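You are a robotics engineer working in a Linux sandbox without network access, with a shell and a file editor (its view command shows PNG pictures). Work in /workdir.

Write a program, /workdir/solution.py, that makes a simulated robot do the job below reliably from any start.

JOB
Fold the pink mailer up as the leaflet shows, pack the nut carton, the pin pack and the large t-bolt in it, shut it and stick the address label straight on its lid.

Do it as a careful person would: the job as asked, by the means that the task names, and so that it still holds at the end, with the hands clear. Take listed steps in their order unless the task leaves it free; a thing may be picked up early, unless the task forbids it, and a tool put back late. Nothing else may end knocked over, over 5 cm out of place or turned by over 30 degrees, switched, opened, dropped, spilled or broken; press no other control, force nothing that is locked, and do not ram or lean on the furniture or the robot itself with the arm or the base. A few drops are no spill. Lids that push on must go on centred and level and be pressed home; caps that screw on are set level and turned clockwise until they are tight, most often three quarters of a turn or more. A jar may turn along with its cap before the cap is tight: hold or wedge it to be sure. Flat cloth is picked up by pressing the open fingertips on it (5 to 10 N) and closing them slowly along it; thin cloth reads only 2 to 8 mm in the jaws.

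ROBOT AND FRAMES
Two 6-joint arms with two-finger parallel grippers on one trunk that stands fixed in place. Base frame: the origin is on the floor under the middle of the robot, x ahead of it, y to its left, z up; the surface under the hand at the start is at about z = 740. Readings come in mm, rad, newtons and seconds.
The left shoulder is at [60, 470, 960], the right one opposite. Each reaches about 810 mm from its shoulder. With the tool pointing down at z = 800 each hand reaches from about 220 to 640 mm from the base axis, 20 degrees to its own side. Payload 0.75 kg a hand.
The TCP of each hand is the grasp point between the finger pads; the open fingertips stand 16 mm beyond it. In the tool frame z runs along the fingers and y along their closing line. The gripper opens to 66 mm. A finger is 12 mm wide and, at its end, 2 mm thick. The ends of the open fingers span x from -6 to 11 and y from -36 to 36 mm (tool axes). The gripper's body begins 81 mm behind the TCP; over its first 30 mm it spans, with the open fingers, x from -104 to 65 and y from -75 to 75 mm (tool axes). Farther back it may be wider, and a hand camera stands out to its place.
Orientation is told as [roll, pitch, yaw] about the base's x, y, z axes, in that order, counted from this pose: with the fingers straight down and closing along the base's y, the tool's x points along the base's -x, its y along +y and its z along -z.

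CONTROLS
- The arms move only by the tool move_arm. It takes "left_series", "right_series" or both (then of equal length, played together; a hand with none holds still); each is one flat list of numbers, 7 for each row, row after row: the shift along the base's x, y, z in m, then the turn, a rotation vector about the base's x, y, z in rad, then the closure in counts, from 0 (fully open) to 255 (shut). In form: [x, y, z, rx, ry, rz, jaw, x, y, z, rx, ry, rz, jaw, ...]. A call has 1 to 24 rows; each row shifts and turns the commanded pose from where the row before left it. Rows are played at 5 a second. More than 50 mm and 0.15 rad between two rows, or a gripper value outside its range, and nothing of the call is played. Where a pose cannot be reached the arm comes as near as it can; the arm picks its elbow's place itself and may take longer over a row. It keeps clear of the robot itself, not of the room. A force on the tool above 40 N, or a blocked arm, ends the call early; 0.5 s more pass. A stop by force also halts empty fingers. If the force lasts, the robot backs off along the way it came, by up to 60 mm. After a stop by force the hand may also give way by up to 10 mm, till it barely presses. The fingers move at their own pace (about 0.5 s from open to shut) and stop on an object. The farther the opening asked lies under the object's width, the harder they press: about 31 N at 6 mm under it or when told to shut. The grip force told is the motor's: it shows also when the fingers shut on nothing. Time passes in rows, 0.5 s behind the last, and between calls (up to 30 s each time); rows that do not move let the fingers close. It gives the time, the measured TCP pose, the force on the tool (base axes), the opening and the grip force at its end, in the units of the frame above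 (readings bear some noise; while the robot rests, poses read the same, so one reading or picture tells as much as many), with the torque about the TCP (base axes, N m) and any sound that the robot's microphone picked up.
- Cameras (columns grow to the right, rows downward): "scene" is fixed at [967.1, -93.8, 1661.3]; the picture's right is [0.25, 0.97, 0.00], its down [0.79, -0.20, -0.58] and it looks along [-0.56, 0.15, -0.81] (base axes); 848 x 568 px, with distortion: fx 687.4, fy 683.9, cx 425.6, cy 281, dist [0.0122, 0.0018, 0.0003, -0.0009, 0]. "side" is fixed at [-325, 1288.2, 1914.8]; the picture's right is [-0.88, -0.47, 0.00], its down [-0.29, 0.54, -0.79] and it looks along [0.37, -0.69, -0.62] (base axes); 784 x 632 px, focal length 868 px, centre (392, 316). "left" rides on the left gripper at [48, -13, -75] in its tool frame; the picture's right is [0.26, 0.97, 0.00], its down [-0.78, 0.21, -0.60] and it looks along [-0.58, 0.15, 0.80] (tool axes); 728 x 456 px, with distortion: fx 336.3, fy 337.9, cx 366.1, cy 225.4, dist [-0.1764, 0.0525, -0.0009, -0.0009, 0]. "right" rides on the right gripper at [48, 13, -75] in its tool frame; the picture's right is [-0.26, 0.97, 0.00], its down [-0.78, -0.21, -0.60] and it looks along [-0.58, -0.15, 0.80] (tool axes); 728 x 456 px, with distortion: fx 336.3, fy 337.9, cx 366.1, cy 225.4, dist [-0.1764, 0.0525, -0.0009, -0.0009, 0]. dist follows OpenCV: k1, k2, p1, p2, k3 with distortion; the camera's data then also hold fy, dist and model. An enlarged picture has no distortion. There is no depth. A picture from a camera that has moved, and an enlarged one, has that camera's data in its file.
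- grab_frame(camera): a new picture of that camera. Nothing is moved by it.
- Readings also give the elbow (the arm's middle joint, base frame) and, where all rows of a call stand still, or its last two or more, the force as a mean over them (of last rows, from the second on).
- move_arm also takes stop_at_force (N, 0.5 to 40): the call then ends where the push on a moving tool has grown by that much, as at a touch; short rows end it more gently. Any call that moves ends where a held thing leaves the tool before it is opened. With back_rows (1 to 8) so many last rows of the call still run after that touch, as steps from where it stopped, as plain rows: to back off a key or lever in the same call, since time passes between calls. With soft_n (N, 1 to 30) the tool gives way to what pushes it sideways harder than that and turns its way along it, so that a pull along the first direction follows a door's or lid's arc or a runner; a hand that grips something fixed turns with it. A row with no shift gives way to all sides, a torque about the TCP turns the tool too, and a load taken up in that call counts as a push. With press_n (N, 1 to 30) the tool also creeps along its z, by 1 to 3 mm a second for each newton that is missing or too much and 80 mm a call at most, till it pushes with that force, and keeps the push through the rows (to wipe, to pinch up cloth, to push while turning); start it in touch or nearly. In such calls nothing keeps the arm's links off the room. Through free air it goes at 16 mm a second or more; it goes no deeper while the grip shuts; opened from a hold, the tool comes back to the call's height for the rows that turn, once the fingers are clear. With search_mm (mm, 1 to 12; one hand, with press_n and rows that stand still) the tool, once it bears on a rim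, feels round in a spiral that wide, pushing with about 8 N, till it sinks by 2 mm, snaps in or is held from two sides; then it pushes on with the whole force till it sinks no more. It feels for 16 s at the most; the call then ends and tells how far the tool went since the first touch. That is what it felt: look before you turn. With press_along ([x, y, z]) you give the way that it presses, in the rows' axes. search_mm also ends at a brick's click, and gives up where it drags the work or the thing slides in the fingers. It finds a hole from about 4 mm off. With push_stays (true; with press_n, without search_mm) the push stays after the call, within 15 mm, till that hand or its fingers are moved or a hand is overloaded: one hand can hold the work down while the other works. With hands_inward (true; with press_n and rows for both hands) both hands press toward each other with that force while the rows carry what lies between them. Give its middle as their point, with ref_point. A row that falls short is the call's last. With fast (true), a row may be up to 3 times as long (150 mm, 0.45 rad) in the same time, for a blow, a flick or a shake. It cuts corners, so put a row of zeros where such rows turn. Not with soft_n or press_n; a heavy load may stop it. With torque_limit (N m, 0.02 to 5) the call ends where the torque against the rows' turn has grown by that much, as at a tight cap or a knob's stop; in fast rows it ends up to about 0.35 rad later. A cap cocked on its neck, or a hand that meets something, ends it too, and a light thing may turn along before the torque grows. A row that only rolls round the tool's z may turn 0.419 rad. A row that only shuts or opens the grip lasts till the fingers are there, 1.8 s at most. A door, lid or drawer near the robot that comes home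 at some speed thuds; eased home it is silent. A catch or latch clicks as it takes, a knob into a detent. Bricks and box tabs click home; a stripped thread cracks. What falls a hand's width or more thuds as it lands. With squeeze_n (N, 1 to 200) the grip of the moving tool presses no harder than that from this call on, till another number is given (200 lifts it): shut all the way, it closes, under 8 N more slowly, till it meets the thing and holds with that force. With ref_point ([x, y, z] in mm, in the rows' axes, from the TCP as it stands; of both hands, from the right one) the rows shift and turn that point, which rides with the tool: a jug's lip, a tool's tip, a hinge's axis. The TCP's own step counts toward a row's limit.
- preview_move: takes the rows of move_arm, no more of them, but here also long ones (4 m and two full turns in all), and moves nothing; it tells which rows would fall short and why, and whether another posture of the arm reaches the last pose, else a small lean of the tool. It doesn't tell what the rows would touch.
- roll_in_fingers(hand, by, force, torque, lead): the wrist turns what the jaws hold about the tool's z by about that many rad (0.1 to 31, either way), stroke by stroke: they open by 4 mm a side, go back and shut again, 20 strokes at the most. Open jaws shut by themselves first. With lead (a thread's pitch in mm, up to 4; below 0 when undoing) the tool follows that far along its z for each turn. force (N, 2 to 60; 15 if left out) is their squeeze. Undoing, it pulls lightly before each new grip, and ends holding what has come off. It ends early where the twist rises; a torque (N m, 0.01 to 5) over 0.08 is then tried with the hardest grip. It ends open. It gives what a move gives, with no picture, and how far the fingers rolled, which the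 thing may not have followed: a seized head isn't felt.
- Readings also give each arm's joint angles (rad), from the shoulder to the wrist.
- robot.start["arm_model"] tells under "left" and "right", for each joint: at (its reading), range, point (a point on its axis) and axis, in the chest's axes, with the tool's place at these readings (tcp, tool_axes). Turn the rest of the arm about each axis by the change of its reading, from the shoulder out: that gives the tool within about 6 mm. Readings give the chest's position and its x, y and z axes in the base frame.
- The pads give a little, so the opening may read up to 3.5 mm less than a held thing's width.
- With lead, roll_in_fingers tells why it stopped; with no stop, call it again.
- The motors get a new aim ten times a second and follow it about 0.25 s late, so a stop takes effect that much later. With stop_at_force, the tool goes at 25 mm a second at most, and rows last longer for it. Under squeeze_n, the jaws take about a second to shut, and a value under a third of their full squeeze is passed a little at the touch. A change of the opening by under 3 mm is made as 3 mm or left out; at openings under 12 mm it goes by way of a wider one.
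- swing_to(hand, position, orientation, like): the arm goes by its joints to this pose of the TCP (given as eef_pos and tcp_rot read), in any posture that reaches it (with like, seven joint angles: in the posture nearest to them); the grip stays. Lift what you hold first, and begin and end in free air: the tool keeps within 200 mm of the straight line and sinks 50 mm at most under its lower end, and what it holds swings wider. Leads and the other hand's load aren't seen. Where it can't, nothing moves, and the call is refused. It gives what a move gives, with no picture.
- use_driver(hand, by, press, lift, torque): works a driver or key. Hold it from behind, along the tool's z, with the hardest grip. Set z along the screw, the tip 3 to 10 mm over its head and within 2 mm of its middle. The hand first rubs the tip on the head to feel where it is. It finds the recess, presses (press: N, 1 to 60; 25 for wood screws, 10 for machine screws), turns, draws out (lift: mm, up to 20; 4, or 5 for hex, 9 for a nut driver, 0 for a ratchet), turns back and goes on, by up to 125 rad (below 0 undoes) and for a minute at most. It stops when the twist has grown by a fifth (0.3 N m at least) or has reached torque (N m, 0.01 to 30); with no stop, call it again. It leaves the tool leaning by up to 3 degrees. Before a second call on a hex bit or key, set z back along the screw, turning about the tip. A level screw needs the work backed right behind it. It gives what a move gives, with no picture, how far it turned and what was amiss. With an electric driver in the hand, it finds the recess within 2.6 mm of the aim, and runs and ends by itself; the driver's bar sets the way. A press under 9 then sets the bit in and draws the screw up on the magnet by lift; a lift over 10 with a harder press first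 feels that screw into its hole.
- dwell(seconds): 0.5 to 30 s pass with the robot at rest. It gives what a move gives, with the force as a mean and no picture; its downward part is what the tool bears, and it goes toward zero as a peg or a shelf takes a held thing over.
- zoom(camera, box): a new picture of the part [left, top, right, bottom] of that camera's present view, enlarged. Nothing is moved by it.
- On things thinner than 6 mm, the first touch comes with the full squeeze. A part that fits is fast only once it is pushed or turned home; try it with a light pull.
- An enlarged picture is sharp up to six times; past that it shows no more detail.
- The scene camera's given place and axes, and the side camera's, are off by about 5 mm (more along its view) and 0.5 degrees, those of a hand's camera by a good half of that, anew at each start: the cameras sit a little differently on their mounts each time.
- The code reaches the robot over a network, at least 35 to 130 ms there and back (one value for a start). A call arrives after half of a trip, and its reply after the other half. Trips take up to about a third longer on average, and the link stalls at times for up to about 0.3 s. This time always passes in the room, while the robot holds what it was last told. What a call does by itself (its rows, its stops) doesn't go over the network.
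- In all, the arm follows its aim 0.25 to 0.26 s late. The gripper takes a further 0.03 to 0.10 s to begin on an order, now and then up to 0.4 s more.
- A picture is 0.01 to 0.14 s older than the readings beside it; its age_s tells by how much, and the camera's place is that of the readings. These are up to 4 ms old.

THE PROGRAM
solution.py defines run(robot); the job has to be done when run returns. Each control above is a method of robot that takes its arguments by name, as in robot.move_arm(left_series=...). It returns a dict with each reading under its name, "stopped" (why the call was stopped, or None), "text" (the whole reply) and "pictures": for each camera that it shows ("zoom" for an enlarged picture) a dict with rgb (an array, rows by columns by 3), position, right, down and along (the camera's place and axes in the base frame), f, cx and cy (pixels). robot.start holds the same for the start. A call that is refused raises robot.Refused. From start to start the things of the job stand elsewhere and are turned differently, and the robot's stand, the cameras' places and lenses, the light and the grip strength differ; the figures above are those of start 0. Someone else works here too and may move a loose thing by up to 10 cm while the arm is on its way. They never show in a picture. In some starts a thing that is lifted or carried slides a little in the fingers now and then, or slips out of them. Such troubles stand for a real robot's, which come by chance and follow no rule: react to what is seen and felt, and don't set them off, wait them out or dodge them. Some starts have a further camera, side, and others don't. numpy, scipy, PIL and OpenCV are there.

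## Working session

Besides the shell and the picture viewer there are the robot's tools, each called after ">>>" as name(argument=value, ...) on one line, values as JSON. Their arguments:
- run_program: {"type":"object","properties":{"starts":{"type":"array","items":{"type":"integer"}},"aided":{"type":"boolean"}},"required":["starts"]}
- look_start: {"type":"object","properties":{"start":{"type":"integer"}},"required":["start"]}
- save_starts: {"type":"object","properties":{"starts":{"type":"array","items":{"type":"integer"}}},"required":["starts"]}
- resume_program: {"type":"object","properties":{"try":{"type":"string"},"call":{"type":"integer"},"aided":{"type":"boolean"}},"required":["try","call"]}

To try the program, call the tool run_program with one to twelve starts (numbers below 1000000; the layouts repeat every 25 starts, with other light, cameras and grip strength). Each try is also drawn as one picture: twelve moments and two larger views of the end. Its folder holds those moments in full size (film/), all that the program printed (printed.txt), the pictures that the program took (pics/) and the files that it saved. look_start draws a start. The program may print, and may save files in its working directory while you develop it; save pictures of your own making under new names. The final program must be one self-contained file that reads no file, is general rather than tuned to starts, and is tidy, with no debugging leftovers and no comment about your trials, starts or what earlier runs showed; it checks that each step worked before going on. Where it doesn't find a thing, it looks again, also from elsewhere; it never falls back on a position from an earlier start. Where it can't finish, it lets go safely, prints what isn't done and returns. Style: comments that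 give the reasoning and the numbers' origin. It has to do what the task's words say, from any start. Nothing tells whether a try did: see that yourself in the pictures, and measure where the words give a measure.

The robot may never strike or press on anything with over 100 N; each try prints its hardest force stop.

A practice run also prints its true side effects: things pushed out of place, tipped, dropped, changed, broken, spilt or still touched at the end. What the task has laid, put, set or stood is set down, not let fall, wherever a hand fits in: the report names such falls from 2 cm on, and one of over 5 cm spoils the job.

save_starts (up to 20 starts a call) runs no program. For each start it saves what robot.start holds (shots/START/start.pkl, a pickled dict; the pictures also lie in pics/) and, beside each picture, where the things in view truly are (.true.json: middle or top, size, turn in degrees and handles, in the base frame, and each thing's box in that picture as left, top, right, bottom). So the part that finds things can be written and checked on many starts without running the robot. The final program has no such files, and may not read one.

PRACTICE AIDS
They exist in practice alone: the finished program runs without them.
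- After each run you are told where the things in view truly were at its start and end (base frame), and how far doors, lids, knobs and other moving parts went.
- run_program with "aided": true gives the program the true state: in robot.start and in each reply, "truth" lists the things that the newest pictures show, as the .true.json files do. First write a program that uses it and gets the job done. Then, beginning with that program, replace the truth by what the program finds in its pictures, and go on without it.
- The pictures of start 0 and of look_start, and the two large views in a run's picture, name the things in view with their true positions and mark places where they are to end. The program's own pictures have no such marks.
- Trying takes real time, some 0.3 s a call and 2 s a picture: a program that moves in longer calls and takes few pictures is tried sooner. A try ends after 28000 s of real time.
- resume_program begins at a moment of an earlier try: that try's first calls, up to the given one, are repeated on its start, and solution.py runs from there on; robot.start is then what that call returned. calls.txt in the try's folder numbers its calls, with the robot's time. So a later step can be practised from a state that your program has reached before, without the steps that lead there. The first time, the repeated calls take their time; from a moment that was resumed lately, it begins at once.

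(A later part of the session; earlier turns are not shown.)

```bash
cd /workdir; cat src/a_geom.py src/b_rig.py
```

```text
import cv2
import numpy as np
from scipy.optimize import least_squares
from scipy.spatial.distance import cdist
from scipy.spatial.transform import Rotation

# ---------------------------------------------------------------------------------------------
# Geometry. Lengths are in mm and angles in rad. A pose is a pair (point, 3 x 3 matrix of axes).
# ---------------------------------------------------------------------------------------------
TABLE = 740.0
UP = np.array([0.0, 0.0, 1.0])
DOWN_TOOL = np.diag([-1.0, 1.0, -1.0])
SIDE = {'left': 1, 'right': -1}
rad = np.radians


def vec(*x):
    return np.array(x, float)


def unit(v):
    return np.asarray(v, float) / np.linalg.norm(v)


def turn(w):
    return cv2.Rodrigues(np.asarray(w, float))[0]


def turn_of(axes):
    return Rotation.from_matrix(axes).as_rotvec()


def about_x(a):
    c, s = np.cos(a), np.sin(a)
    return np.array([[1, 0, 0], [0, c, -s], [0, s, c]])


def about_y(a):
    c, s = np.cos(a), np.sin(a)
    return np.array([[c, 0, s], [0, 1, 0], [-s, 0, c]])


def about_z(a):
    c, s = np.cos(a), np.sin(a)
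    return np.array([[c, -s, 0], [s, c, 0], [0, 0, 1]])


def tool_axes(along, closing):
    """Axes of a tool whose fingers point `along` and close as nearly along `closing` as they can."""
    z = unit(along)
    y = unit(np.asarray(closing, float) - z * np.dot(closing, z))
    return np.column_stack([np.cross(y, z), y, z])


def wrap(a):
    return (a + np.pi) % (2 * np.pi) - np.pi


# Link lengths and joint ranges are those of robot.start["arm_model"], without its idle third joint.
UPPER_ARM, ELBOW_SET, FOREARM, HAND = 300.0, 60.0, 300.0, 199.7
TIP = vec(5.5, 0, 16.3)
# The robot does not lead its wrist through the straight position, so the wrist stays bent one way.
JOINT_MIN = vec(-3.054, -1.815, 0.33, -3.054, 0.14, -3.054)
JOINT_MAX = vec(3.054, 1.222, 3.107, 3.054, 2.199, 3.054)


def shoulder(hand):
    return vec(60, 470 * SIDE[hand], 960)


def chain(hand, q):
    """Elbow, wrist, TCP, tool axes and Jacobian at the joint angles q."""
    g = -SIDE[hand]
    a0 = about_z(g * q[0])
    a1 = a0 @ about_y(q[1])
    a2 = a1 @ about_y(q[2])
    a3 = a2 @ about_z(g * q[3])
    a4 = a3 @ about_y(q[4])
    a5 = a4 @ about_z(g * q[5])
    root = shoulder(hand)
    elbow = root + a1 @ vec(ELBOW_SET, 0, UPPER_ARM)
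    wrist = elbow + a2[:, 2] * FOREARM
    tcp = wrist + a5[:, 2] * HAND
    spin = np.array([g * UP, a1[:, 1], a2[:, 1], g * a3[:, 2], a4[:, 1], g * a5[:, 2]])
    lever = tcp - np.array([root, root, elbow, wrist, wrist, wrist])
    return elbow, wrist, tcp, a5, np.vstack([np.cross(spin, lever).T, spin.T])


def forward(hand, q):
    return chain(hand, q)[2:4]


def inverse(hand, tcp, axes, near=None):
    """Joint angles with the elbow up, or None out of reach. The rolls go on from the angles `near`."""
    g = -SIDE[hand]
    d = tcp - axes[:, 2] * HAND - shoulder(hand)
    upper, set_angle = np.hypot(ELBOW_SET, UPPER_ARM), np.arctan2(ELBOW_SET, UPPER_ARM)
    c = (d @ d - upper ** 2 - FOREARM ** 2) / (2 * upper * FOREARM)
    if abs(c) > 1:
        return None
    bend, bearing = np.arccos(c), np.arctan2(d[1], d[0])
    q1 = (np.arctan2(np.hypot(d[0], d[1]), d[2]) - set_angle
          - np.arctan2(FOREARM * np.sin(bend), upper + FOREARM * np.cos(bend)))
    q2 = bend + set_angle
    m = (about_z(bearing) @ about_y(q1 + q2)).T @ axes
    q = vec(g * bearing, q1, q2, g * np.arctan2(m[1, 2], m[0, 2]),
            np.arccos(np.clip(m[2, 2], -1, 1)), g * np.arctan2(m[2, 1], -m[2, 0]))
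    if near is not None:
        q[3:] = near[3:] + wrap(q[3:] - near[3:])
    return q


class Camera:
    """A picture with the place, axes (as columns: right, down, along) and lens of its camera."""

    def __init__(self, picture, place=None, axes=None):
        self.picture = picture
        self.rgb = picture['rgb']
        self.place = np.array(picture['position'], float) if place is None else place
        self.axes = np.column_stack([picture[k] for k in ('right', 'down', 'along')]) if axes is None else axes
        self.focal = vec(picture['f'], picture.get('fy', picture['f']))
        self.centre = vec(picture['cx'], picture['cy'])
        self.dist = np.array(picture.get('dist', np.zeros(5)), float)

    def at(self, place, axes):
        return Camera(self.picture, place, axes)

    def nudged(self, x):
        return self.at(self.place + x[:3], turn(x[3:6]) @ self.axes)

    def project(self, points):
        p = (np.asarray(points, float) - self.place) @ self.axes
        depth = np.maximum(p[..., 2], 1e-3)
        x, y = p[..., 0] / depth, p[..., 1] / depth
        k1, k2, p1, p2, k3 = self.dist
        r2 = x * x + y * y
        k = 1 + r2 * (k1 + r2 * (k2 + r2 * k3))
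        bent = np.stack([x * k + 2 * p1 * x * y + p2 * (r2 + 2 * x * x),
                         y * k + p1 * (r2 + 2 * y * y) + 2 * p2 * x * y], -1)
        return bent * self.focal + self.centre

    def shows(self, points, margin=4):
        p = (np.asarray(points, float) - self.place) @ self.axes
        px = self.project(points)
        size = vec(self.rgb.shape[1], self.rgb.shape[0])
        # Beyond 60 degrees off the axis the lens formula no longer holds.
        return ((p[..., 2] > 20) & (np.hypot(p[..., 0], p[..., 1]) < 1.75 * p[..., 2])
                & (px >= margin).all(-1) & (px < size - 1 - margin).all(-1))

    def rays(self, pixels):
        k = np.array([[self.focal[0], 0, self.centre[0]], [0, self.focal[1], self.centre[1]], [0, 0, 1]])
        stop = (cv2.TERM_CRITERIA_COUNT, 20, 0)
        xy = cv2.undistortPointsIter(np.asarray(pixels, float).reshape(-1, 1, 2), k, self.dist, None, None, stop)
        return np.column_stack([xy[:, 0], np.ones(len(xy))]) @ self.axes.T

    def on_level(self, pixels, z):
        rays = self.rays(pixels)
        return self.place + rays * ((z - self.place[2]) / rays[:, 2])[:, None]


def sample(image, pixels):
    """Values of a float image at an (n, m, 2) array of pixel places; NaN outside."""
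    p = np.clip(pixels, -9, 9999).astype(np.float32)
    return cv2.remap(image, p[..., 0], p[..., 1], cv2.INTER_LINEAR,
                     borderMode=cv2.BORDER_CONSTANT, borderValue=(np.nan,) * 4)


# ---------------------------------------------------------------------------------------------
# The arms. All poses from here on are true poses of the point between the fingertips.
# ---------------------------------------------------------------------------------------------
class Trouble(Exception):
    """A step cannot be done or did not work."""


PLAY = vec(4, 13, 11, 2, 4, 4) / 1000
STIFFNESS = vec(82, 235, 275, 50, 125, 12) * 1000
OPEN, SHUT = 0, 255


def jaw_for(opening):
    return float(np.clip(255 * (1 - opening / 66), 0, 255))


class Way:
    """A waypoint: fingertip place, tool axes, jaw order, and the force and the torque about that
    place (N mm) that the hand is to exert."""

    def __init__(self, tip=None, axes=None, jaw=None, push=(0, 0, 0), twist=(0, 0, 0)):
        self.tip, self.axes, self.jaw = tip, axes, jaw
        self.push, self.twist = vec(*push), vec(*twist)


class Arm:
    def __init__(self, hand, reply):
        self.hand = hand
        self.offsets, self.shift, self.mount = np.zeros(6), np.zeros(3), np.zeros(6)
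        self.play, self.eye, self.load = PLAY.copy(), None, np.zeros((0, 3))
        self.read(reply)
        self.aim = self.q.copy()
        self.drag = np.zeros(6)
        self.goal = Way(*self.pose(), OPEN)
        self.lookout = vec(330, 235 * SIDE[hand], 950), about_z(-1.4 * SIDE[hand]) @ about_y(-0.42) @ DOWN_TOOL

    def read(self, reply):
        hand = self.hand
        self.tcp = np.array(reply[hand + '_eef_pos'], float)
        self.tcp_axes = Rotation.from_euler('xyz', reply[hand + '_tcp_rot']).as_matrix() @ DOWN_TOOL
        self.q = np.delete(np.array(reply[hand + '_joint angles'], float), 2)
        self.opening = reply[hand + '_opening']
        self.force = np.array(reply.get(hand + '_mean force', reply[hand + '_contact_force']), float)
        self.torque = np.array(reply[hand + '_torque'], float)

    def pose(self, q=None):
        tcp, axes = forward(self.hand, (self.q if q is None else q) + self.offsets)
        return tcp + self.shift + axes @ TIP, axes

    def joints_for(self, tip, axes, near=None):
        q = inverse(self.hand, tip - self.shift - axes @ TIP, axes, near)
        return None if q is None else q - self.offsets

    def true_camera(self, camera, state=None):
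        q, tcp, tcp_axes = state or (self.q, self.tcp, self.tcp_axes)
        tip, axes = self.pose(q)
        seat = tcp_axes.T @ (camera.place - tcp) - TIP + self.mount[:3]
        return camera.at(tip + axes @ seat, axes @ turn(self.mount[3:]) @ tcp_axes.T @ camera.axes)

    def rows(self, ways):
        """Rows of move_arm that lead through the waypoints, one each."""
        rows, at = [], self.q.copy()
        for way in ways:
            q = self.joints_for(way.tip, way.axes, at)
            if q is None or (q < JOINT_MIN).any() or (q > JOINT_MAX).any():
                raise Trouble(f'the {self.hand} hand does not reach {np.round(way.tip)}')
            self.drag = np.clip(self.drag + (q - at) / 0.002, -1, 1)
            at = q
            wrench = np.r_[way.push, way.twist + np.cross(way.axes @ TIP, way.push)]
            load = chain(self.hand, q)[4].T @ wrench / STIFFNESS
            aim = q + self.drag * self.play + load
            (p0, a0), (p1, a1) = forward(self.hand, self.aim), forward(self.hand, aim)
            rows.append(np.r_[(p1 - p0) / 1000, turn_of(a1 @ a0.T), way.jaw])
            self.aim = aim
        return np.array(rows)

    def learn_aim(self):
        seen = self.q + self.drag * self.play
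        self.aim += 0.6 * (np.abs(self.drag) > 0.99) * (seen - self.aim)


def between(a, b, t):
    return Way(a.tip + (b.tip - a.tip) * t, turn(turn_of(b.axes @ a.axes.T) * t) @ a.axes, b.jaw,
               a.push + (b.push - a.push) * t, a.twist + (b.twist - a.twist) * t)


class Rig:
    def __init__(self, robot):
        self.robot = robot
        self.arms = {hand: Arm(hand, robot.start) for hand in SIDE}
        self.room, self.clicks = PLATE, 0

    def __getitem__(self, hand):
        return self.arms[hand]

    def take(self, reply):
        for arm in self.arms.values():
            arm.read(reply)
        self.reply = reply
        self.clicks += sum(line.count('click') for line in reply['text'].splitlines() if line.startswith('heard'))
        return reply

    def move(self, paths, step=25.0, free=True, rest=0, firm=True, **options):
        paths = {h: list(p) if isinstance(p, (list, tuple)) else [p] for h, p in paths.items()}
        dense = {h: [] for h in paths}
        last = {h: self[h].goal for h in paths}
        for i in range(max(map(len, paths.values()))):
            ends, count = {}, 1
            for h, path in paths.items():
                a, b = last[h], path[min(i, len(path) - 1)]
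                ends[h] = b = Way(a.tip if b.tip is None else np.asarray(b.tip, float),
                                  a.axes if b.axes is None else b.axes, a.jaw if b.jaw is None else b.jaw,
                                  b.push, b.twist)
                count = max(count, np.linalg.norm(b.tip - a.tip) / step,
                            np.linalg.norm(turn_of(b.axes @ a.axes.T)) / min(0.135, step / 120))
            count = int(np.ceil(count - 1e-6))
            for h in paths:
                dense[h] += [between(last[h], ends[h], (k + 1) / count) for k in range(count)]
            last = ends
        rows = {h: self[h].rows(dense[h] + dense[h][-1:] * rest) for h in paths}
        for h in paths:
            self[h].goal = last[h]
        # A row may hold 50 mm and 0.15 rad; the allowance for friction can push one over that.
        parts = np.ceil(np.max([np.maximum(np.linalg.norm(r[:, :3], axis=1) / 0.049, np.linalg.norm(r[:, 3:6], axis=1) / 0.149)
                                for r in rows.values()], 0)).clip(1).astype(int)
        for r in rows.values():
            r[:, :6] /= parts[:, None]
        rows, count = {h: r.repeat(parts, 0) for h, r in rows.items()}, parts.sum()
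        for i in range(0, count, 24):
            series = {h + '_series': np.concatenate(r[i:i + 24]).tolist() for h, r in rows.items()}
            reply = self.take(self.robot.move_arm(**series, **options))
            failure = reply['stopped'] or ('out of reach' in reply['text'] and 'a row fell short')
            if failure:
                for h in paths:
                    arm = self[h]
                    arm.aim, arm.drag, arm.goal = arm.q.copy(), np.zeros(6), Way(*arm.pose(), arm.goal.jaw)
                if firm:
                    raise Trouble(f"a move was stopped: {failure}")
                return False
        if free:
            for h in paths:
                self[h].learn_aim()
        return True

    def settle(self, hands, within=1.0, tries=3):
        for _ in range(tries):
            off = [h for h in hands if np.linalg.norm(self[h].pose()[0] - self[h].goal.tip) > within]
            if not off:
                return
            self.move({h: Way() for h in off}, rest=1)

    def look(self, name):
        camera = Camera(self.robot.grab_frame(camera=name)['pictures'][name])
        if name not in SIDE:
            return camera
        arm = self[name]
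        arm.eye = camera.at(arm.tcp_axes.T @ (camera.place - arm.tcp), arm.tcp_axes.T @ camera.axes)
        return arm.true_camera(camera)

    def look_at(self, hand, points):
        """A picture from a hand that is enlarged to hold just the points."""
        arm = self[hand]
        if arm.eye is None:
            self.look(hand)
        camera = arm.true_camera(arm.eye.at(arm.tcp + arm.tcp_axes @ arm.eye.place, arm.tcp_axes @ arm.eye.axes))
        size = vec(*camera.rgb.shape[1::-1])
        pixels = camera.project(points[camera.shows(points, -150)]).clip(0, size)
        low, high = (pixels.min(0), pixels.max(0)) if len(pixels) else (0 * size, size)
        extent = size * np.clip(((high - low + 16) / size).max(), 1 / 6, 1)
        corner = np.clip((low + high - extent) / 2, 0, size - extent)
        box = [int(x) for x in np.r_[corner, corner + extent]]
        return arm.true_camera(Camera(self.robot.zoom(camera=hand, box=box)['pictures']['zoom']))
```

```bash
cd /workdir; cat src/c_flat.py src/d_mailer.py src/e_plan.py
```

```text
# ---------------------------------------------------------------------------------------------
# The flat blank, and calibration of the arms on it.
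# ---------------------------------------------------------------------------------------------
CARD = 1.6
CUT_EDGES = [
    [(-111.8, 10.5), (-111.8, 83.5)], [(-110, 83.7), (-108.8, 107), (-94.5, 132.7), (-60, 132.7)],
    [(-54.7, 128), (-54.7, 144)], [(-51.5, 144.5), (-48.3, 204.8), (-38, 204.8)], [(-18, 204.8), (18, 204.8)],
    [(38, 204.8), (48.3, 204.8), (51.5, 144.5)], [(54.7, 144), (54.7, 128)],
    [(60, 132.7), (94.5, 132.7), (108.8, 107), (110, 83.7)],
    [(113.5, 80), (116.5, 92), (124, 103.5), (134, 113), (145, 120.5), (157, 127.3), (193.7, 127.3), (211, 79)],
    [(216.5, 73.5), (246.5, 73.5), (255, 71.8), (262, 67), (266.8, 60), (268.5, 51.5), (268.5, 0)]]


def edge_points(lines, step=3.0):
    points, normals = [], []
    for line in lines:
        for a, b in zip(np.array(line, float), np.array(line[1:], float)):
            length = np.linalg.norm(b - a)
            t = (b - a) / length
            for s in np.linspace(2, length - 2, max(2, int(length / step))):
                points.append(np.r_[a + t * s, 0])
                normals.append(vec(-t[1], t[0], 0))
    mirror = vec(1, -1, 1)
    return np.vstack([points, points * mirror]), np.vstack([normals, normals * mirror])


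OUTLINE, OUTWARD = edge_points(CUT_EDGES)


class Frame:
    """A level frame on the table."""

    def __init__(self, x, y, yaw, z=TABLE):
        self.origin, self.yaw, self.axes = vec(x, y, z), yaw, about_z(yaw)

    def __call__(self, *point):
        return self.origin + np.asarray(point[0] if len(point) == 1 else point, float) @ self.axes.T

    def way(self, *direction):
        return np.asarray(direction[0] if len(direction) == 1 else direction, float) @ self.axes.T

    def local(self, point):
        return (np.asarray(point, float) - self.origin) @ self.axes


def pinkness(rgb):
    f = cv2.GaussianBlur(rgb.astype(np.float32), (0, 0), 0.8)
    r, g, b = f[..., 0], f[..., 1], f[..., 2]
    return 3 * (b - g + 0.25 * (r - g)) / (r + g + b + 40), f.mean(2)


def find_edges(camera, pink, light, points, outward, reach):
    px = camera.project(points)
    t = camera.project(points + np.cross(UP, outward)) - px
    n = np.column_stack([-t[:, 1], t[:, 0]]) / np.linalg.norm(t, axis=1)[:, None]
    n *= np.sign(((camera.project(points + outward) - px) * n).sum(1))[:, None]
    s = np.arange(-reach - 3, reach + 3.01, 0.5)
    lines = px[:, None] + s[None, :, None] * n[:, None]
    a, l = sample(pink, lines), sample(light, lines)
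    drop = a[:, 4:-8] - a[:, 8:-4]
    hidden = np.minimum(l[:, :-12], l[:, 12:]) < 0.45 * np.maximum(l[:, :-12], l[:, 12:])
    drop = np.where(np.isnan(drop) | hidden | ~(a[:, :-12] > 0.02) | ~(a[:, 12:] < 0.02), 0, drop)
    i, k = drop.argmax(1).clip(1, drop.shape[1] - 2), np.arange(len(px))
    y0, y1, y2 = drop[k, i - 1], drop[k, i], drop[k, i + 1]
    off = s[6:-6][i] + 0.5 * np.clip(0.5 * (y0 - y2) / np.minimum(y0 - 2 * y1 + y2, -1e-9), -1, 1)
    found = y1 > 0.08
    return points[found], (px + off[:, None] * n)[found], n[found]


def camera_from_blank(camera, blank):
    pink, light = pinkness(camera.rgb)
    points, outward = blank(OUTLINE + CARD * UP), blank.way(OUTWARD)
    x = np.zeros(6)
    for reach in (40, 26, 12, 6, 4, 3):
        view = camera.nudged(x)
        seen = view.shows(points)
        if seen.sum() < 40:
            return None
        p, px, n = find_edges(view, pink, light, points[seen], outward[seen], reach)
        if len(p) < 40:
            return None
        fit = least_squares(lambda x: np.r_[((camera.nudged(x).project(p) - px) * n).sum(1), x[:3] / 20, x[3:] / 0.08],
                            x, loss='cauchy', f_scale=max(reach / 6, 0.5), x_scale=[1] * 3 + [0.004] * 3)
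        x = fit.x
    hits = (np.abs(fit.fun[:-6]) < 1).sum()
    if hits < 100:
        return None
    spread = np.linalg.inv(fit.jac.T @ fit.jac) * 0.3 ** 2 + np.diag([0.3 ** 2] * 3 + [0.001 ** 2] * 3)
    return camera.nudged(x), np.linalg.cholesky(np.linalg.inv(spread)).T


ERROR_SPREAD = np.r_[rad([2, 0.5, 0.5, 5, 2, 4]), 8, 8, 3, 3, 3, 4, rad([0.4] * 3)]


def fit_arms(rig, views, blank):
    """views: (hand, state, camera as read, camera found, weights)"""
    def apply(x):
        for i, arm in enumerate(rig.arms.values()):
            arm.offsets, arm.shift, arm.mount = np.split(x[15 * i:15 * i + 15] * ERROR_SPREAD, [6, 9])
        return Frame(blank.origin[0] + 20 * x[30], blank.origin[1] + 20 * x[31], blank.yaw + 0.1 * x[32])

    def misfit(x):
        moved, out = apply(x), []
        spin = moved.axes @ blank.axes.T
        for hand, state, told, found, weights in views:
            camera = rig[hand].true_camera(told, state)
            out.append(weights @ np.r_[camera.place - moved(blank.local(found.place)),
                                       turn_of(camera.axes @ (spin @ found.axes).T)])
        return np.r_[np.ravel(out), x]

    fit = least_squares(misfit, np.zeros(33), loss='soft_l1', f_scale=2)
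    return apply(fit.x), np.linalg.norm(fit.fun[:-33].reshape(-1, 6), axis=1)



# ---------------------------------------------------------------------------------------------
# The mailer as a tree of flat panels, measured on pictures of the blank. u points from the middle
# of the base to the lid, v to the left. An angle is 0 where a panel lies flat with its parent.
# ---------------------------------------------------------------------------------------------
def mirrored(half):
    return half + [(u, -v) for u, v in half[::-1]]


def make_panels():
    """name: (parent, point on the crease, direction from the crease outward, outline)"""
    panels = {
        'base': (None, (0, 0), (1, 0), mirrored([(-53.5, 85.5), (53.5, 85.5)])),
        'front': ('base', (-53.5, 0), (-1, 0), mirrored([(-101.3, 0.1), (-104.4, 7.4), (-111.8, 10.5), (-111.8, 83.7),
                                                         (-53.5, 83.7)])),
        'back': ('base', (53.5, 0), (1, 0), mirrored([(53.5, 83.7), (111.5, 83.7)])),
        'lid': ('back', (111.5, 0), (1, 0), mirrored([(111.5, 77.5), (215.5, 77.5)])),
        'flap': ('lid', (215.5, 0), (1, 0), mirrored([(215.5, 73.5), (246.5, 73.5), (255, 71.8), (262, 67),
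                                                      (266.8, 60), (268.5, 51.5)]))}
    ear = [(56, 83.7), (56, 128.7), (60, 132.7), (94.5, 132.7), (108.8, 107), (110, 83.7)]
    for side, s in SIDE.items():
        for name, parent, u, v, outline in (
                ('front ear', 'front', -78, 83.7, [(-u, v) for u, v in ear]),
                ('back ear', 'back', 78, 83.7, ear),
                ('outer', 'base', 0, 85.5, [(-54.7, 85.5), (-54.7, 143), (54.7, 143), (54.7, 85.5)]),
                ('top', side + ' outer', 0, 143, [(-52, 143), (-51.5, 148), (51.5, 148), (52, 143)]),
                ('inner', side + ' top', 0, 148, [(-51.5, 148), (-48.3, 204.8), (48.3, 204.8), (51.5, 148)]),
                ('wing', 'lid', 175, 77.5, [(113, 77.5), (113.5, 80), (116.5, 92), (124, 103.5), (134, 113),
                                            (145, 120.5), (157, 127.3), (193.7, 127.3), (211.5, 77.5)])):
            panels[f'{side} {name}'] = (parent, (u, s * v), (0, s), [(u, s * v) for u, v in outline])
    return panels


PANELS = make_panels()


def family(name):
    """A panel and all that hang on it."""
    return [name] + [kin for child, panel in PANELS.items() if panel[0] == name for kin in family(child)]


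def along_lines(corners, step, closed=True):
    corners = np.asarray(corners, float)
    ends = zip(corners, np.roll(corners, -1, 0) if closed else corners[1:])
    return np.vstack([np.linspace(a, b, int(np.linalg.norm(b - a) / step) + 1, endpoint=False) for a, b in ends])


def flat(points):
    """Places (u, v) on the blank as points in the middle of the card's thickness."""
    points = np.asarray(points, float)
    return np.concatenate([points, np.full(points.shape[:-1] + (1,), CARD / 2)], -1)


def inside(outline, step, margin):
    """A grid of places that lie within an outline by the margin at least."""
    outline = np.array(outline, np.float32)
    low, high = outline.min(0) + margin, outline.max(0) - margin
    us, vs = (np.linspace(a, b, max(int((b - a) / step), 0) + 2) for a, b in zip(low, high))
    return np.reshape([(u, v) for u in us for v in vs if cv2.pointPolygonTest(outline, (u, v), True) > margin - 0.1], (-1, 2))


RIMS = {name: flat(np.vstack([along_lines(panel[3], 12), inside(panel[3], 22, 17)])) for name, panel in PANELS.items()}


class Mailer:
    def __init__(self, frame, angles=None):
        self.frame = frame
        self.angles = dict(angles or dict.fromkeys(PANELS, 0.0))

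    def bent(self, changes):
        return Mailer(self.frame, {**self.angles, **changes})

    def placing(self, name):
        """Rotation and shift that take a panel from the flat blank to where it is."""
        parent, point, out, _ = PANELS[name]
        if parent is None:
            return self.frame.axes, self.frame.origin
        axes, origin = self.placing(parent)
        bend = turn(np.cross(vec(*out, 0), UP) * rad(self.angles[name]))
        return axes @ bend, origin + axes @ (flat(point) - bend @ flat(point))

    def point(self, name, points):
        axes, origin = self.placing(name)
        return origin + np.asarray(points, float) @ axes.T

    def cloud(self, leave_out=()):
        """Points on the rims of the panels, as far as they stand up from the table."""
        points = np.vstack([self.point(name, RIMS[name]) for name in PANELS if name not in leave_out])
        return points[points[:, 2] > TABLE + 5]


# ---------------------------------------------------------------------------------------------
# Keeping clear. The hand is a set of solids measured on pictures of it, in the tool's x, its y and
# the distance behind the fingertips. Everything else is a cloud of points.
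# ---------------------------------------------------------------------------------------------
HAND_BLOCKS = np.array([[(-25, -75, 87), (22, 75, 115)],  # rail
                        [(20, -25, 87), (64, 25, 110)],  # camera
                        [(-116, -23, 104), (-25, 23, 155)],  # bracket opposite the camera
                        [(-38, -36, 115), (36, 36, 245)]], float)  # wrist
FOREARM_RADIUS = 38.0
# The plate that the arms stand on overhangs the table up to x = 170.
PLATE = np.array([(x, y, z) for x, z in ((170, 775), (170, 803), (170, 833), (140, 833), (105, 833), (70, 833))
                  for y in range(-590, 591, 20)], float)


def finger_size(depth):
    return np.minimum(5.5 + 0.36 * depth, 28), np.minimum(1.5 + 0.45 * depth, 26)


def block_rims(low, high, step):
    (x0, y0, z0), (x1, y1, z1) = low, high
    ring = along_lines([(x0, y0), (x0, y1), (x1, y1), (x1, y0)], step)
    return np.vstack([np.column_stack([ring, np.full(len(ring), z)]) for z in np.linspace(z0, z1, int((z1 - z0) / 35) + 2)])


BODY_POINTS = np.vstack([block_rims(*block, 26) for block in HAND_BLOCKS])


def opening_at(jaw):
    return 66 * (1 - jaw / 255)


def hand_points(way):
    half = opening_at(way.jaw) / 2
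    fingers = [(i * finger_size(d)[0], j * (half + finger_size(d)[1]), d)
               for d in (0, 14, 28, 42, 56, 70) for i in (-1, 0, 1) for j in (-1, 1)]
    return way.tip + (np.vstack([fingers, BODY_POINTS]) * (1, 1, -1)) @ way.axes.T


def hand_gap(way, points):
    """The least distance from the hand to the points; below 0 where one lies inside it."""
    p = (points - way.tip) @ way.axes * (1, 1, -1)
    p = p[(np.abs(p - (-26, 0, 122)) < (140, 125, 175)).all(1)]
    if not len(p):
        return 50.0
    out = np.maximum(HAND_BLOCKS[:, None, 0] - p, p - HAND_BLOCKS[:, None, 1])
    gap = (np.linalg.norm(out.clip(0), axis=2) + out.max(2).clip(max=0)).min()
    wide, thick = finger_size(p[:, 2])
    fingers = np.max([0.94 * (np.abs(p[:, 0]) - wide), -p[:, 2], p[:, 2] - 88,
                      0.91 * (np.abs(p[:, 1]) - opening_at(way.jaw) / 2 - thick)], 0)
    return min(gap, fingers.min(), 50.0)


class Posed:
    """An arm at a waypoint."""

    def __init__(self, arm, way, q):
        self.way, self.q = way, q
        elbow, wrist = chain(arm.hand, q + arm.offsets)[:2]
        self.forearm = np.linspace(wrist, elbow, 9) + arm.shift
        self.points = hand_points(way)
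        self.load = way.tip + arm.load @ way.axes.T

    def gap_to(self, points):
        if not len(points):
            return 50.0
        return min(hand_gap(self.way, points), cdist(self.forearm, points).min() - FOREARM_RADIUS,
                   cdist(self.load, points).min(initial=60) - 4)

    def gap_to_arm(self, other):
        if cdist(self.points[::7], other.points[::7]).min() > 110:
            return 50.0
        return min(self.gap_to(other.points), other.gap_to(self.points),
                   cdist(self.forearm, other.forearm).min() - 2 * FOREARM_RADIUS)


def posed_now(arm):
    return Posed(arm, Way(*arm.pose(), arm.goal.jaw), arm.q)


def lack(have, want):
    """0 where there is as much as wanted, 1 where there is none; it goes on rising from there."""
    return (max(want - have, 0) / want) ** 2


def follow(arm, ways):
    """The arm at each of the waypoints, and a cost for the worst posture; None where it cannot follow."""
    path, cost = [], 0.0
    for way in ways:
        q = arm.joints_for(way.tip, way.axes, path[-1] if path else None)
        if q is None or (q < JOINT_MIN + 0.08).any() or (q > JOINT_MAX - 0.08).any():
            return None
        # A straight wrist or elbow makes the joints race.
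        cost = max(cost, 6 * lack(q[4], 0.55) + 6 * lack(q[2] - 0.25, 0.55) + 0.05 * q[3] ** 2 + 0.01 * q[5] ** 2)
        path.append(q)
    return [Posed(arm, way, q) for way, q in zip(ways, path)], cost


class Choice:
    def __init__(self, cost, option, poses):
        self.cost, self.option, self.poses = cost, option, poses


def choices(rig, hand, options, stroke, card=(), others=(), count=1, limit=6.0):
    """The cheapest of the options (cost, option) for a stroke, given as stroke(option) -> waypoints.
    Cost is added for a poor posture and for coming near the table, the things on it, the given
    points of card and the given poses of the other arm."""
    best, arm = [], rig[hand]
    for cost, option in sorted(options, key=lambda o: o[0]):
        if cost >= limit:
            break
        followed = follow(arm, stroke(option))
        if followed is None:
            continue
        poses, posture = followed
        cost += posture
        if cost < limit:
            cost += 8 * lack(min(p.points[36:, 2].min() for p in poses) - TABLE, 15)
            cost += 8 * lack(min(p.gap_to(rig.room) for p in poses), 15)
        if cost < limit and len(card):
            cost += 2 * lack(min(p.gap_to(card) for p in poses), 8)
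        if cost < limit and others:
            cost += 8 * lack(min(p.gap_to_arm(o) for p in poses[::-1] for o in others), 25)
        if cost < limit:
            best = sorted(best + [Choice(cost, option, poses)], key=lambda c: c.cost)[:count]
            limit = best[-1].cost if len(best) == count else limit
    return best


def choose(*arguments, **named):
    return next(iter(choices(*arguments, **named)), None)


def choose_pair(firsts, second, what, limit=6.0):
    """The cheapest pair of one of the choices for one hand and second(choice, limit) for the other."""
    best = None
    for first in firsts:
        partner = second(first, limit - first.cost) if first.cost < limit - 0.2 else None
        if partner:
            best, limit = (first, partner), first.cost + partner.cost
    if best is None:
        raise Trouble(f'the hands cannot get at the {what}')
    print('plan', what, *[(np.round(np.hstack(c.option), 2).tolist(), round(float(c.cost), 2)) for c in best])
    return best


def other_hand(hand):
    return 'left' if hand == 'right' else 'right'


def home(arm):
    """Out of the way: high up on its own side."""
    return arm.joints_for(*arm.lookout)


def travel(rig, hand, q, jaw=None, card=()):
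    """Goes to the joint angles q through free air: straight in the joints where that is clear, else
    by way of higher places."""
    arm, other = rig[hand], posed_now(rig[other_hand(hand)])
    jaw = arm.goal.jaw if jaw is None else jaw
    start = arm.joints_for(arm.goal.tip, arm.goal.axes, arm.q)
    start = arm.q if start is None else start

    def raised(q, by):
        tip, axes = arm.pose(q)
        for inward in (0.3, 0.7, 1.2):
            up = arm.joints_for(tip + by * (UP + inward * unit((shoulder(hand) - tip) * (0.3, 1, 0))), axes, q)
            if up is not None and (up > JOINT_MIN + 0.05).all() and (up < JOINT_MAX - 0.05).all():
                return up
        return q

    def poses_on(corners):
        poses = []
        for a, b in zip(corners, corners[1:]):
            (p0, a0), (p1, a1) = arm.pose(a), arm.pose(b)
            count = int(max(np.linalg.norm(p1 - p0) / 30, (np.abs(b - a) * (19, 19, 14, 9, 9, 9)).max())) + 1
            poses += [Posed(arm, Way(*arm.pose(x), jaw), x) for x in np.linspace(a, b, count + 1)[1:]]
        return poses

    def gaps(p):
        return vec(p.points[:, 2].min() - TABLE, p.gap_to(rig.room), p.gap_to_arm(other) - 10, p.gap_to(card) + 8)

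    wanted = np.minimum(20, np.minimum(*[gaps(Posed(arm, Way(*arm.pose(x), jaw), x)) for x in (start, q)]) - 2)
    routes = [[], [raised(start, 50), raised(q, 50)], [raised(start, 120), raised(q, 120)],
              [raised(start, 100), home(arm), raised(q, 100)], [raised(start, 190), raised(q, 190)]]
    best = None
    for route in routes:
        poses = poses_on([start, *route, q])
        spare = min((gaps(p) - wanted).min() for p in poses)
        if best is None or spare > best[0]:
            best = spare, poses
        if spare >= 0:
            break
    if best[0] < -12:
        raise Trouble(f'there is no clear way for the {hand} hand')
    rig.move({hand: [p.way for p in best[1]]}, step=48, firm=True)


def go_home(rig, hand, card=()):
    q = home(rig[hand])
    if np.abs(q - rig[hand].q).max() > 0.1:
        travel(rig, hand, q, card=card)
    if rig[hand].goal.jaw != OPEN:
        rig.move({hand: Way(jaw=OPEN)}, rest=2)
```

```bash
cd /workdir; cat src/f_fold.py
```

```text
# ---------------------------------------------------------------------------------------------
# Folding.
# ---------------------------------------------------------------------------------------------
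def leaning_axes(lean, closing):
    """Tool axes with the hand's body leaning over by the level vector `lean` (its length in rad)."""
    return tool_axes(-turn(np.cross(UP, lean)) @ UP, closing)


def axes_across(closing, sideways, flip):
    """Tool axes for fingers that close exactly along `closing` and point as far down as that lets
    them, then swung by `sideways` about that line. flip (+1 or -1) is one of the two ways round."""
    closing = unit(closing)
    level = unit(np.cross(UP, closing))
    return tool_axes(np.cross(level, closing) * np.cos(sideways) - level * np.sin(sideways), flip * closing)


def finger_way(point, axes, finger, opening, order=None, push=(0, 0, 0)):
    """The waypoint that sets the lower corner of one fingertip (+1 or -1 along the tool's y) at a point."""
    corner = axes[:, 1] * finger * opening / 2 - axes[:, 0] * 5.5 * np.clip(axes[2, 0] / 0.05, -1, 1)
    return Way(point - corner, axes, jaw_for(opening if order is None else order), push, np.cross(corner, push))


def pair_way(first, second, sideways, flip, order=None, push=(0, 0, 0)):
    """The waypoint that sets the two fingertips at two points."""
    opening = np.linalg.norm(first - second)
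    return Way((first + second) / 2, axes_across(first - second, sideways, flip),
               jaw_for(opening if order is None else order), push)


def backed_off(way, by):
    return Way(way.tip + by * UP, way.axes, way.jaw)


def swings(most, step=0.2):
    """Options (cost, (sideways, flip)) for axes_across; upright is cheapest."""
    return [(s * s, (s, flip)) for s in np.arange(-most, most + 0.01, step) for flip in (1, -1)]


class Press:
    """Holds the mailer by pressing shut fingertips on one of the spots (u, v) of the flat card."""
    force = 20

    def __init__(self, mailer, spots):
        self.mailer, self.spots, self.touched = mailer, spots, []

    def options(self):
        return [(0.15 * i + 0.6 * lean ** 2 + 0.2 * bearing ** 2, (spot, lean, bearing, yaw))
                for i, spot in enumerate(self.spots) for lean in (0.15, 0.35, 0.55, 0.75)
                for bearing in (-0.9, -0.45, 0, 0.45, 0.9) for yaw in np.arange(8) * np.pi / 4]

    def stroke(self, hand, option):
        spot, lean, bearing, yaw = option
        point = self.mailer.frame(*spot, CARD)
        toward = about_z(bearing) @ unit((shoulder(hand) - point) * (1, 1, 0))
        way = finger_way(point, leaning_axes(lean * toward, about_z(yaw) @ toward), 0, 0)
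        return [backed_off(way, 40), way]

    def take(self, rig, hand, way):
        rig.move({hand: backed_off(way, 6)}, step=15)
        rig.settle([hand], 2.5, 1)
        rig.move({hand: [way, Way(push=-self.force * UP)]}, step=4, free=False, rest=1)

    def release(self, rig, hand):
        way = rig[hand].goal
        rig.move({hand: [Way(), backed_off(way, 8)]}, step=4, free=False)
        rig.move({hand: backed_off(way, 40)})


class Pinch:
    """Holds the mailer by pinching a standing panel at one of the spots (u, v) and pressing it down."""
    force = 12

    def __init__(self, mailer, name, spots, opening=30, touched=(), centre=None):
        self.mailer, self.name, self.spots, self.opening = mailer, name, spots, opening
        self.touched, self.centre = [name, *touched], centre

    def options(self):
        return [(0.15 * i + 0.6 * cost, (spot, swing)) for i, spot in enumerate(self.spots) for cost, swing in swings(0.8)]

    def stroke(self, hand, option):
        spot, swing = option
        normal = self.mailer.placing(self.name)[0][:, 2]
        way = Way(self.mailer.point(self.name, flat(spot)), axes_across(normal, *swing), jaw_for(self.opening))
        return [backed_off(way, by) for by in (55, 36, 18, 0)]

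    def take(self, rig, hand, way):
        rig.move({hand: way}, step=12, squeeze_n=30)
        rig.settle([hand], 1.5, 2)
        rig.move({hand: [Way(jaw=SHUT)] * 5}, free=False)
        bear(rig, hand, way.tip if self.centre is None else self.centre, self.force)

    def release(self, rig, hand):
        let_go(rig, hand, self.opening)


def with_holder(rig, hand, mailer, name, options, stroke, hold, angles, touched=()):
    """Plans a stroke that takes a panel through the given angles, sets the other hand on the mailer,
    brings this one to the stroke's start and gives the option that was chosen."""
    card, holder = mailer.cloud(), other_hand(hand)
    swept = np.vstack([mailer.bent({name: a}).cloud(hold.touched) for a in angles])

    def partner(work, limit):
        return choose(rig, holder, hold.options(), lambda o: hold.stroke(holder, o), swept, work.poses, limit=limit)

    work, grip = choose_pair(choices(rig, hand, options, stroke, mailer.cloud([*family(name), *hold.touched, *touched]), count=8),
                             partner, name)
    if min(p.gap_to_arm(posed_now(rig[hand])) for p in grip.poses) < 30:
        go_home(rig, hand, card)
    travel(rig, holder, grip.poses[0].q, grip.poses[0].way.jaw, card)
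    hold.take(rig, holder, grip.poses[-1].way)
    travel(rig, hand, work.poses[0].q, work.poses[0].way.jaw, card)
    return work.option


class Crease:
    """Places in the plane across a crease that lies on the table, at a distance `along` it."""

    def __init__(self, mailer, name, along=0.0):
        _, point, out, _ = PANELS[name]
        self.out = mailer.frame.way(*out, 0)
        self.line = np.cross(UP, self.out)
        self.origin = mailer.frame(flat(point)) + along * self.line

    def ray(self, angle):
        return self.out * np.cos(rad(angle)) + UP * np.sin(rad(angle))

    def at(self, angle, radius):
        return self.origin + radius * self.ray(angle)


def pinch_lift(rig, mailer, name, length, places, behind, end, squeeze):
    """Raises a panel that lies flat. One finger presses the card down just behind the crease, the
    other closes on the cut edge, and the hand rolls over the first with the edge stuck to the second."""
    press = 1.8 * squeeze * -UP

    def ways(option):
        along, (sideways, flip) = option
        crease = Crease(mailer, name, along)
        pivot = crease.at(0, -behind) + CARD / 2 * UP

        def way(tilt, opening, order=None, push=(0, 0, 0)):
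            return finger_way(pivot, axes_across(crease.ray(tilt), sideways, flip), -flip, opening, order, push)

        # The outer finger stands a card's thickness lower, and bears 4 N.
        tilt, order = -np.degrees(CARD / 66), length + behind - 15
        rest, standing, closed = way(tilt, 66), way(tilt, 66, 66, press), way(tilt, length + behind, order, press)
        for w in standing, closed:
            w.push, w.twist = w.push - 4 * UP, w.twist + np.cross(33 * crease.out, -4 * UP)
        lift = []
        for angle in np.r_[0, 2, np.arange(5, end + 1, 5)]:
            edge = crease.at(angle, length) - pivot
            tilt, span = np.degrees(np.arctan2(edge[2], edge @ crease.out)) - 0.7, np.linalg.norm(edge)
            lift.append(way(tilt, span, order, press))
        release = [way(tilt, span + 4, None, press)] * 3 + [way(tilt, span + 4), backed_off(way(tilt, span + 4), 12)]
        return [backed_off(rest, 45), backed_off(rest, 5)], [rest, standing], [closed] * 5, lift, release

    def stroke(option):
        land, down, _, lift, release = ways(option)
        return [land[0], down[0], lift[len(lift) // 2], release[-1]]

    options = [(0.1 * i + cost, (along, swing)) for i, along in enumerate(places) for cost, swing in swings(0.6)]
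    card = mailer.cloud()
    plans = {hand: choose(rig, hand, options, stroke, mailer.cloud(leave_out=[name])) for hand in SIDE}
    hand = min(SIDE, key=lambda h: plans[h].cost if plans[h] else np.inf)
    if not plans[hand]:
        raise Trouble(f'the hands cannot get at the {name}')
    print('plan lift', name, hand, plans[hand].option, round(plans[hand].cost, 2))
    go_home(rig, other_hand(hand), card)
    land, down, close, lift, release = ways(plans[hand].option)
    travel(rig, hand, plans[hand].poses[0].q, OPEN, card)
    rig.move({hand: land[1]}, step=12, squeeze_n=squeeze)
    rig.settle([hand])
    rig.move({hand: down}, step=3, free=False, rest=1)
    rig.move({hand: close}, free=False)
    print('   closed', err(rig, hand), rig.reply[hand + '_gripper_force'])
    rig.move({hand: lift}, step=4, free=False, rest=5)
    DBG(rig, 'lift ' + name)
    rig.move({hand: release}, step=6, free=False)
    rig.move({hand: backed_off(release[-1], 60)})


def sweep(rig, hand, mailer, name, places, hold, path, angles, turn_at, seconds):
    """Pushes a raised panel over with the inner face of the trailing finger. path(crease) gives
    (place of that fingertip, opening, lean of the hand, push)."""
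    def ways(option):
        along, (sideways, flip) = option
        crease = Crease(mailer, name, along)
        return [finger_way(point, axes_across(crease.ray(-lean), sideways, flip), flip, opening, push=push)
                for point, opening, lean, push in path(crease)]

    def stroke(option):
        way = ways(option)
        return [backed_off(way[0], 45), *way[::3], backed_off(way[-1], 30)]

    options = [(0.1 * i + 2 * cost, (along, swing)) for i, along in enumerate(places) for cost, swing in swings(0.6)]
    way = ways(with_holder(rig, hand, mailer, name, options, stroke, hold, angles))
    rig.move({hand: way[0]}, step=12)
    rig.settle([hand], 1.5, 2)
    STEP(rig, hand, way[1:turn_at], name, step=12, free=False)
    if seconds:
        rig.robot.dwell(seconds=seconds)
    rig.move({hand: way[turn_at:]}, step=16, free=False)
    rig.move({hand: backed_off(way[-1], 45)})
    hold.release(rig, other_hand(hand))


def fold_over(rig, hand, mailer, name, length, places, spots, end, seconds, inset=12):
    """Folds a raised panel right over, since a crease keeps only about half of its bend."""
    start = mailer.angles[name]
    depth = min(inset, length * np.sin(rad(start)) - 3)

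    def path(crease):
        yield crease.at(start, length) - depth * UP + 7 * crease.out, 66, 10, np.zeros(3)
        for a in np.linspace(start, 90, 9):
            yield (crease.at(a, length) - np.interp(a, (start, 70), (depth, inset)) * UP, np.interp(a, (50, 90), (66, 30)),
                   np.interp(a, (50, 90), (10, 3)), -np.interp(a, (30, 70), (4, 1)) * crease.out)
        for a in np.linspace(100, end, 8):
            yield (crease.at(a, length - inset) + np.interp(a, (120, 180), (0, CARD * 1.5)) * UP, 24, 3,
                   np.interp(a, (160, 178), (length / 25, 4)) * crease.ray(a + 90))
        for a in np.linspace(end, 75, 6):
            yield crease.at(a, length - inset) + CARD * 1.5 * UP, np.interp(a, (75, 110), (36, 24)), 3, np.zeros(3)

    sweep(rig, hand, mailer, name, places, Press(mailer, spots), path, np.linspace(start, end, 5), 18, seconds)


def fold_front_ear(rig, hand, mailer):
    """One finger stays outside the standing front wall while the other swings round the corner and
    pinches the ear against the wall's inside."""
    s, name = SIDE[hand], hand + ' front ear'
    mailer = mailer.bent({'front': 82})

    def place(inward, beyond):
        return mailer.point('front', (-53.5 - 31, s * (83.7 + beyond), CARD / 2 + inward))

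    behind = 40 * np.sin(rad(min(mailer.angles[name], 0))) - 23
    pairs = [((behind, 30), (-22, -32)), ((0, 30), (-20, -28)), ((18, 22), (-16, -26)), ((28, 6), (-12, -26)),
             ((27, -11), (-7, -26)), ((17, -23), (-3, -26)), ((8, -26), (-1, -26))]

    def ways(option):
        lean, flip = option
        level = [pair_way(place(*a), place(*b), 0, flip) for a, b in pairs]
        return [Way(w.tip, turn(np.cross(UP, lean * mailer.frame.way(0, s, 0))) @ w.axes, w.jaw) for w in level]

    def stroke(option):
        way = ways(option)
        return [backed_off(way[0], 45), *way[::2], backed_off(way[-1], 45)]

    hold = Pinch(mailer.bent({'front': 80}), 'front', [(-98, -v * s) for v in (45, 35, 55)], 24)
    way = ways(with_holder(rig, hand, mailer, name, [(lean, (lean, flip)) for lean in (0, 0.15) for flip in (1, -1)], stroke,
                           hold, (0, 90)))
    rig.move({hand: way[0]}, step=15, squeeze_n=20)
    STEP(rig, hand, way[1:] + [Way(jaw=SHUT)] * 5, name, step=14, free=False)
    rig.move({hand: way[-1:1:-1]}, step=16, free=False)
    rig.move({hand: backed_off(way[2], 45)})
    hold.release(rig, other_hand(hand))


def ear_way(mailer, hand, angle, lean, flip, jaw=SHUT):
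    """The waypoint for a grip on a back ear with the back wall at an angle; lean is toward the front."""
    name = hand + ' back ear'
    point = mailer.bent({'back': angle}).point(name, flat((53.5 + 40, SIDE[hand] * (83.7 + 22))))
    return Way(point, axes_across(mailer.frame.way(0, 1, 0), rad(lean), flip), jaw)


def raise_back(rig, hand, mailer):
    """Takes the back wall up by its ear and keeps hold of it. The hand has to turn with the wall and
    cannot turn a whole right angle, so it takes the wall part of the way, lets it set and grips anew."""
    s = SIDE[hand]
    hold = Press(mailer, [(-10, -110 * s), (-10, -30 * s)])

    def ways(option):
        first, last, flip = option
        start = mailer.angles['back']
        return [ear_way(mailer, hand, start + by, first + by, flip) for by in np.linspace(0, min(last - first, 89 - start), 9)]

    def stroke(option):
        way = ways(option)
        return [Way(way[0].tip - 55 * way[0].axes[:, 2], way[0].axes, jaw_for(26)), *way[::2]]

    options = [(0.03 * (60 - last + first), (first, last, flip)) for first in (-10, 0, 10) for last in (50, 40) for flip in (1, -1)]
    option = with_holder(rig, hand, mailer, 'back', options, stroke, hold, (0, 45, 90))
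    for _ in range(5):
        first, last, flip = option
        rest = 89 - mailer.angles['back']
        way = ways((max(first, last - rest), last, flip))
        rig.move({hand: Way(way[0].tip, way[0].axes, jaw_for(26))}, step=14, squeeze_n=40)
        rig.settle([hand], 1.2, 2)
        rig.move({hand: [Way(jaw=SHUT)] * 5}, free=False)
        STEP(rig, hand, way[1:], 'back', n=1, step=14, free=False)
        if rest <= last - first:
            break
        rig.robot.dwell(seconds=5)
        rig.move({hand: Way(jaw=jaw_for(26))}, rest=4)
        mailer = survey(rig, mailer.bent({'back': 0.6 * (mailer.angles['back'] + last - first)}), [])
    bear(rig, hand, mailer.frame(45, 40 * s, 0), 10)
    hold.release(rig, other_hand(hand))
    return mailer.bent({'back': 89})


def bear(rig, hand, point, force):
    """Makes a hand that grips the mailer press it on the table, with the load centred at the point."""
    push = -force * UP
    rig.move({hand: Way(push=push, twist=np.cross(point - rig[hand].goal.tip, push))}, free=False, rest=2)


def roll_side(rig, hand, mailer):
    """Stands a side up and rolls its inner wall in over the ears. The other hand holds the mailer."""
    crease = Crease(mailer, hand + ' outer', 18 * SIDE[hand])
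    start = mailer.angles[hand + ' top'] + mailer.angles[hand + ' inner']

    def on_inner(outer, fold, length):
        return (crease.at(outer, 57.5) + 5 * crease.ray(outer + np.clip(fold - 30, 0, 90)) + length * crease.ray(outer + fold)
                + CARD / 2 * crease.ray(outer + fold - 90))

    def ways(option):
        sideways, flip = option

        def way(finger, point, opening, lean, order=None, push=(0, 0, 0)):
            return finger_way(point, axes_across(crease.ray(-lean), sideways, flip), finger * flip, opening, order, push)

        lift = [way(1, on_inner(0, start, 57) - min(12, 57 * np.sin(rad(start)) - 3) * UP + 7 * crease.out, 66, 10)]
        lift += [way(1, on_inner(32 * t, start + (50 - start) * t, 57) - 13 * UP, 66, 10, push=-(3 - 2 * t) * crease.out)
                 for t in np.linspace(0, 1, 9)]
        grip = [way(1, on_inner(32, 50, 44), opening, 8) for opening in (44, 22, CARD)] + [Way(jaw=SHUT)] * 4
        stand = [way(1, on_inner(a, np.interp(a, (32, 90), (50, 3)), 43), CARD, np.interp(a, (32, 90), (8, 0)), 0)
                 for a in np.linspace(38, 90, 8)]
        leave = [way(1, on_inner(90, 3, 43) + 12 * crease.out, 24, 0), way(1, on_inner(70, 8, 43) + 5 * UP, 40, 4),
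                 way(1, on_inner(52, 8, 55) + 5 * crease.out, 40, 8), way(1, on_inner(52, 8, 57) + 32 * UP + 15 * crease.out, 40, 10),
                 way(-1, on_inner(52, 8, 57) + 25 * UP + 22 * crease.out, 40, 10), way(-1, on_inner(52, 8, 45) + 25 * crease.out, 40, 10)]
        roll = [way(-1, on_inner(*at), 40, lean) for *at, lean in
                ((60, 15, 22, 12), (75, 20, 15, 15), (88, 28, 13, 18), (90, 40, 15, 20), (90, 55, 19, 20), (90, 70, 23, 20))]
        for fold in np.linspace(85, 178, 10):
            point, lean = on_inner(90, fold, np.interp(fold, (85, 125, 178), (27, 36, 42))), np.interp(fold, (110, 170), (20, 2))
            gap = CARD / 2 + np.interp(fold, (85, 110), (6, 0))
            roll.append(way(-1, point, ((crease.origin - point) @ crease.out + gap) / np.cos(rad(lean)), lean))
        return lift, grip, stand, leave, roll

    def stroke(option):
        lift, _, stand, leave, roll = ways(option)
        return [backed_off(lift[0], 60), lift[0], lift[-1], stand[-1], leave[-1], *roll[3::2]]

    card = mailer.cloud(family(hand + ' outer') + [hand + ' front ear', hand + ' back ear'])
    plan = choose(rig, hand, swings(0.4, 0.1), stroke, card, [posed_now(rig[other_hand(hand)])], limit=12)
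    if not plan:
        raise Trouble(f'the {hand} hand cannot get at its side wall')
    print('plan side', plan.option, plan.cost)
    lift, grip, stand, leave, roll = ways(plan.option)
    travel(rig, hand, plan.poses[0].q, OPEN, mailer.cloud())
    rig.move({hand: lift[0]}, step=12, squeeze_n=10)
    rig.settle([hand], 1.5, 2)
    STEP(rig, hand, lift[1:] + grip, 'lift', n=1, step=12, free=False)
    STEP(rig, hand, stand, 'stand', n=1, step=12, free=False)
    rig.robot.dwell(seconds=6)
    STEP(rig, hand, leave, 'leave', n=1, step=20, free=False, squeeze_n=40)
    clicks = rig.clicks
    STEP(rig, hand, roll, 'roll', n=2, step=10, free=False)
    snap_tabs(rig, hand, mailer, plan.option, clicks)


def snap_tabs(rig, hand, mailer, swing, clicks):
    """Pinches the double wall and lets the fingers slide down it. The outer wall stands on the base,
    so only the inner one is dragged along, till its two tabs click into their slots."""
    s = SIDE[hand]
    axes = axes_across(mailer.frame.way(0, s, 0), *swing)
    high, low = (mailer.frame(-18, 83 * s, z) for z in (21, 11))
    rig.move({hand: [Way(jaw=SHUT)] * 5}, free=False)
    for squeeze in (12, 17, 10, 20):
        rig.move({hand: [Way(high, axes, jaw_for(10))] + [Way(jaw=SHUT)] * 7}, step=6, free=False, squeeze_n=squeeze)
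        rig.move({hand: [Way(push=-1.2 * squeeze * UP), Way(low, push=-1.2 * squeeze * UP)]}, step=2, free=False, rest=2)
        DBG(rig, 'snap')
        if rig.clicks - clicks >= 2:
            rig.move({hand: [Way(push=-10 * UP)] * 3}, free=False, squeeze_n=30)
            return bear(rig, hand, mailer.frame(-10, 55 * s, 0), 10)
        rig.move({hand: [Way()] * 2 + [Way(jaw=jaw_for(10))] * 4}, free=False)
    raise Trouble(f'the tabs of the {hand} wall do not click in')


def let_go(rig, hand, opening=26, away=55 * UP):
    way = rig[hand].goal
    rig.move({hand: [Way(), Way(), Way(jaw=jaw_for(opening))]}, free=False, rest=3)
    rig.move({hand: Way(way.tip + away)}, step=15)
```

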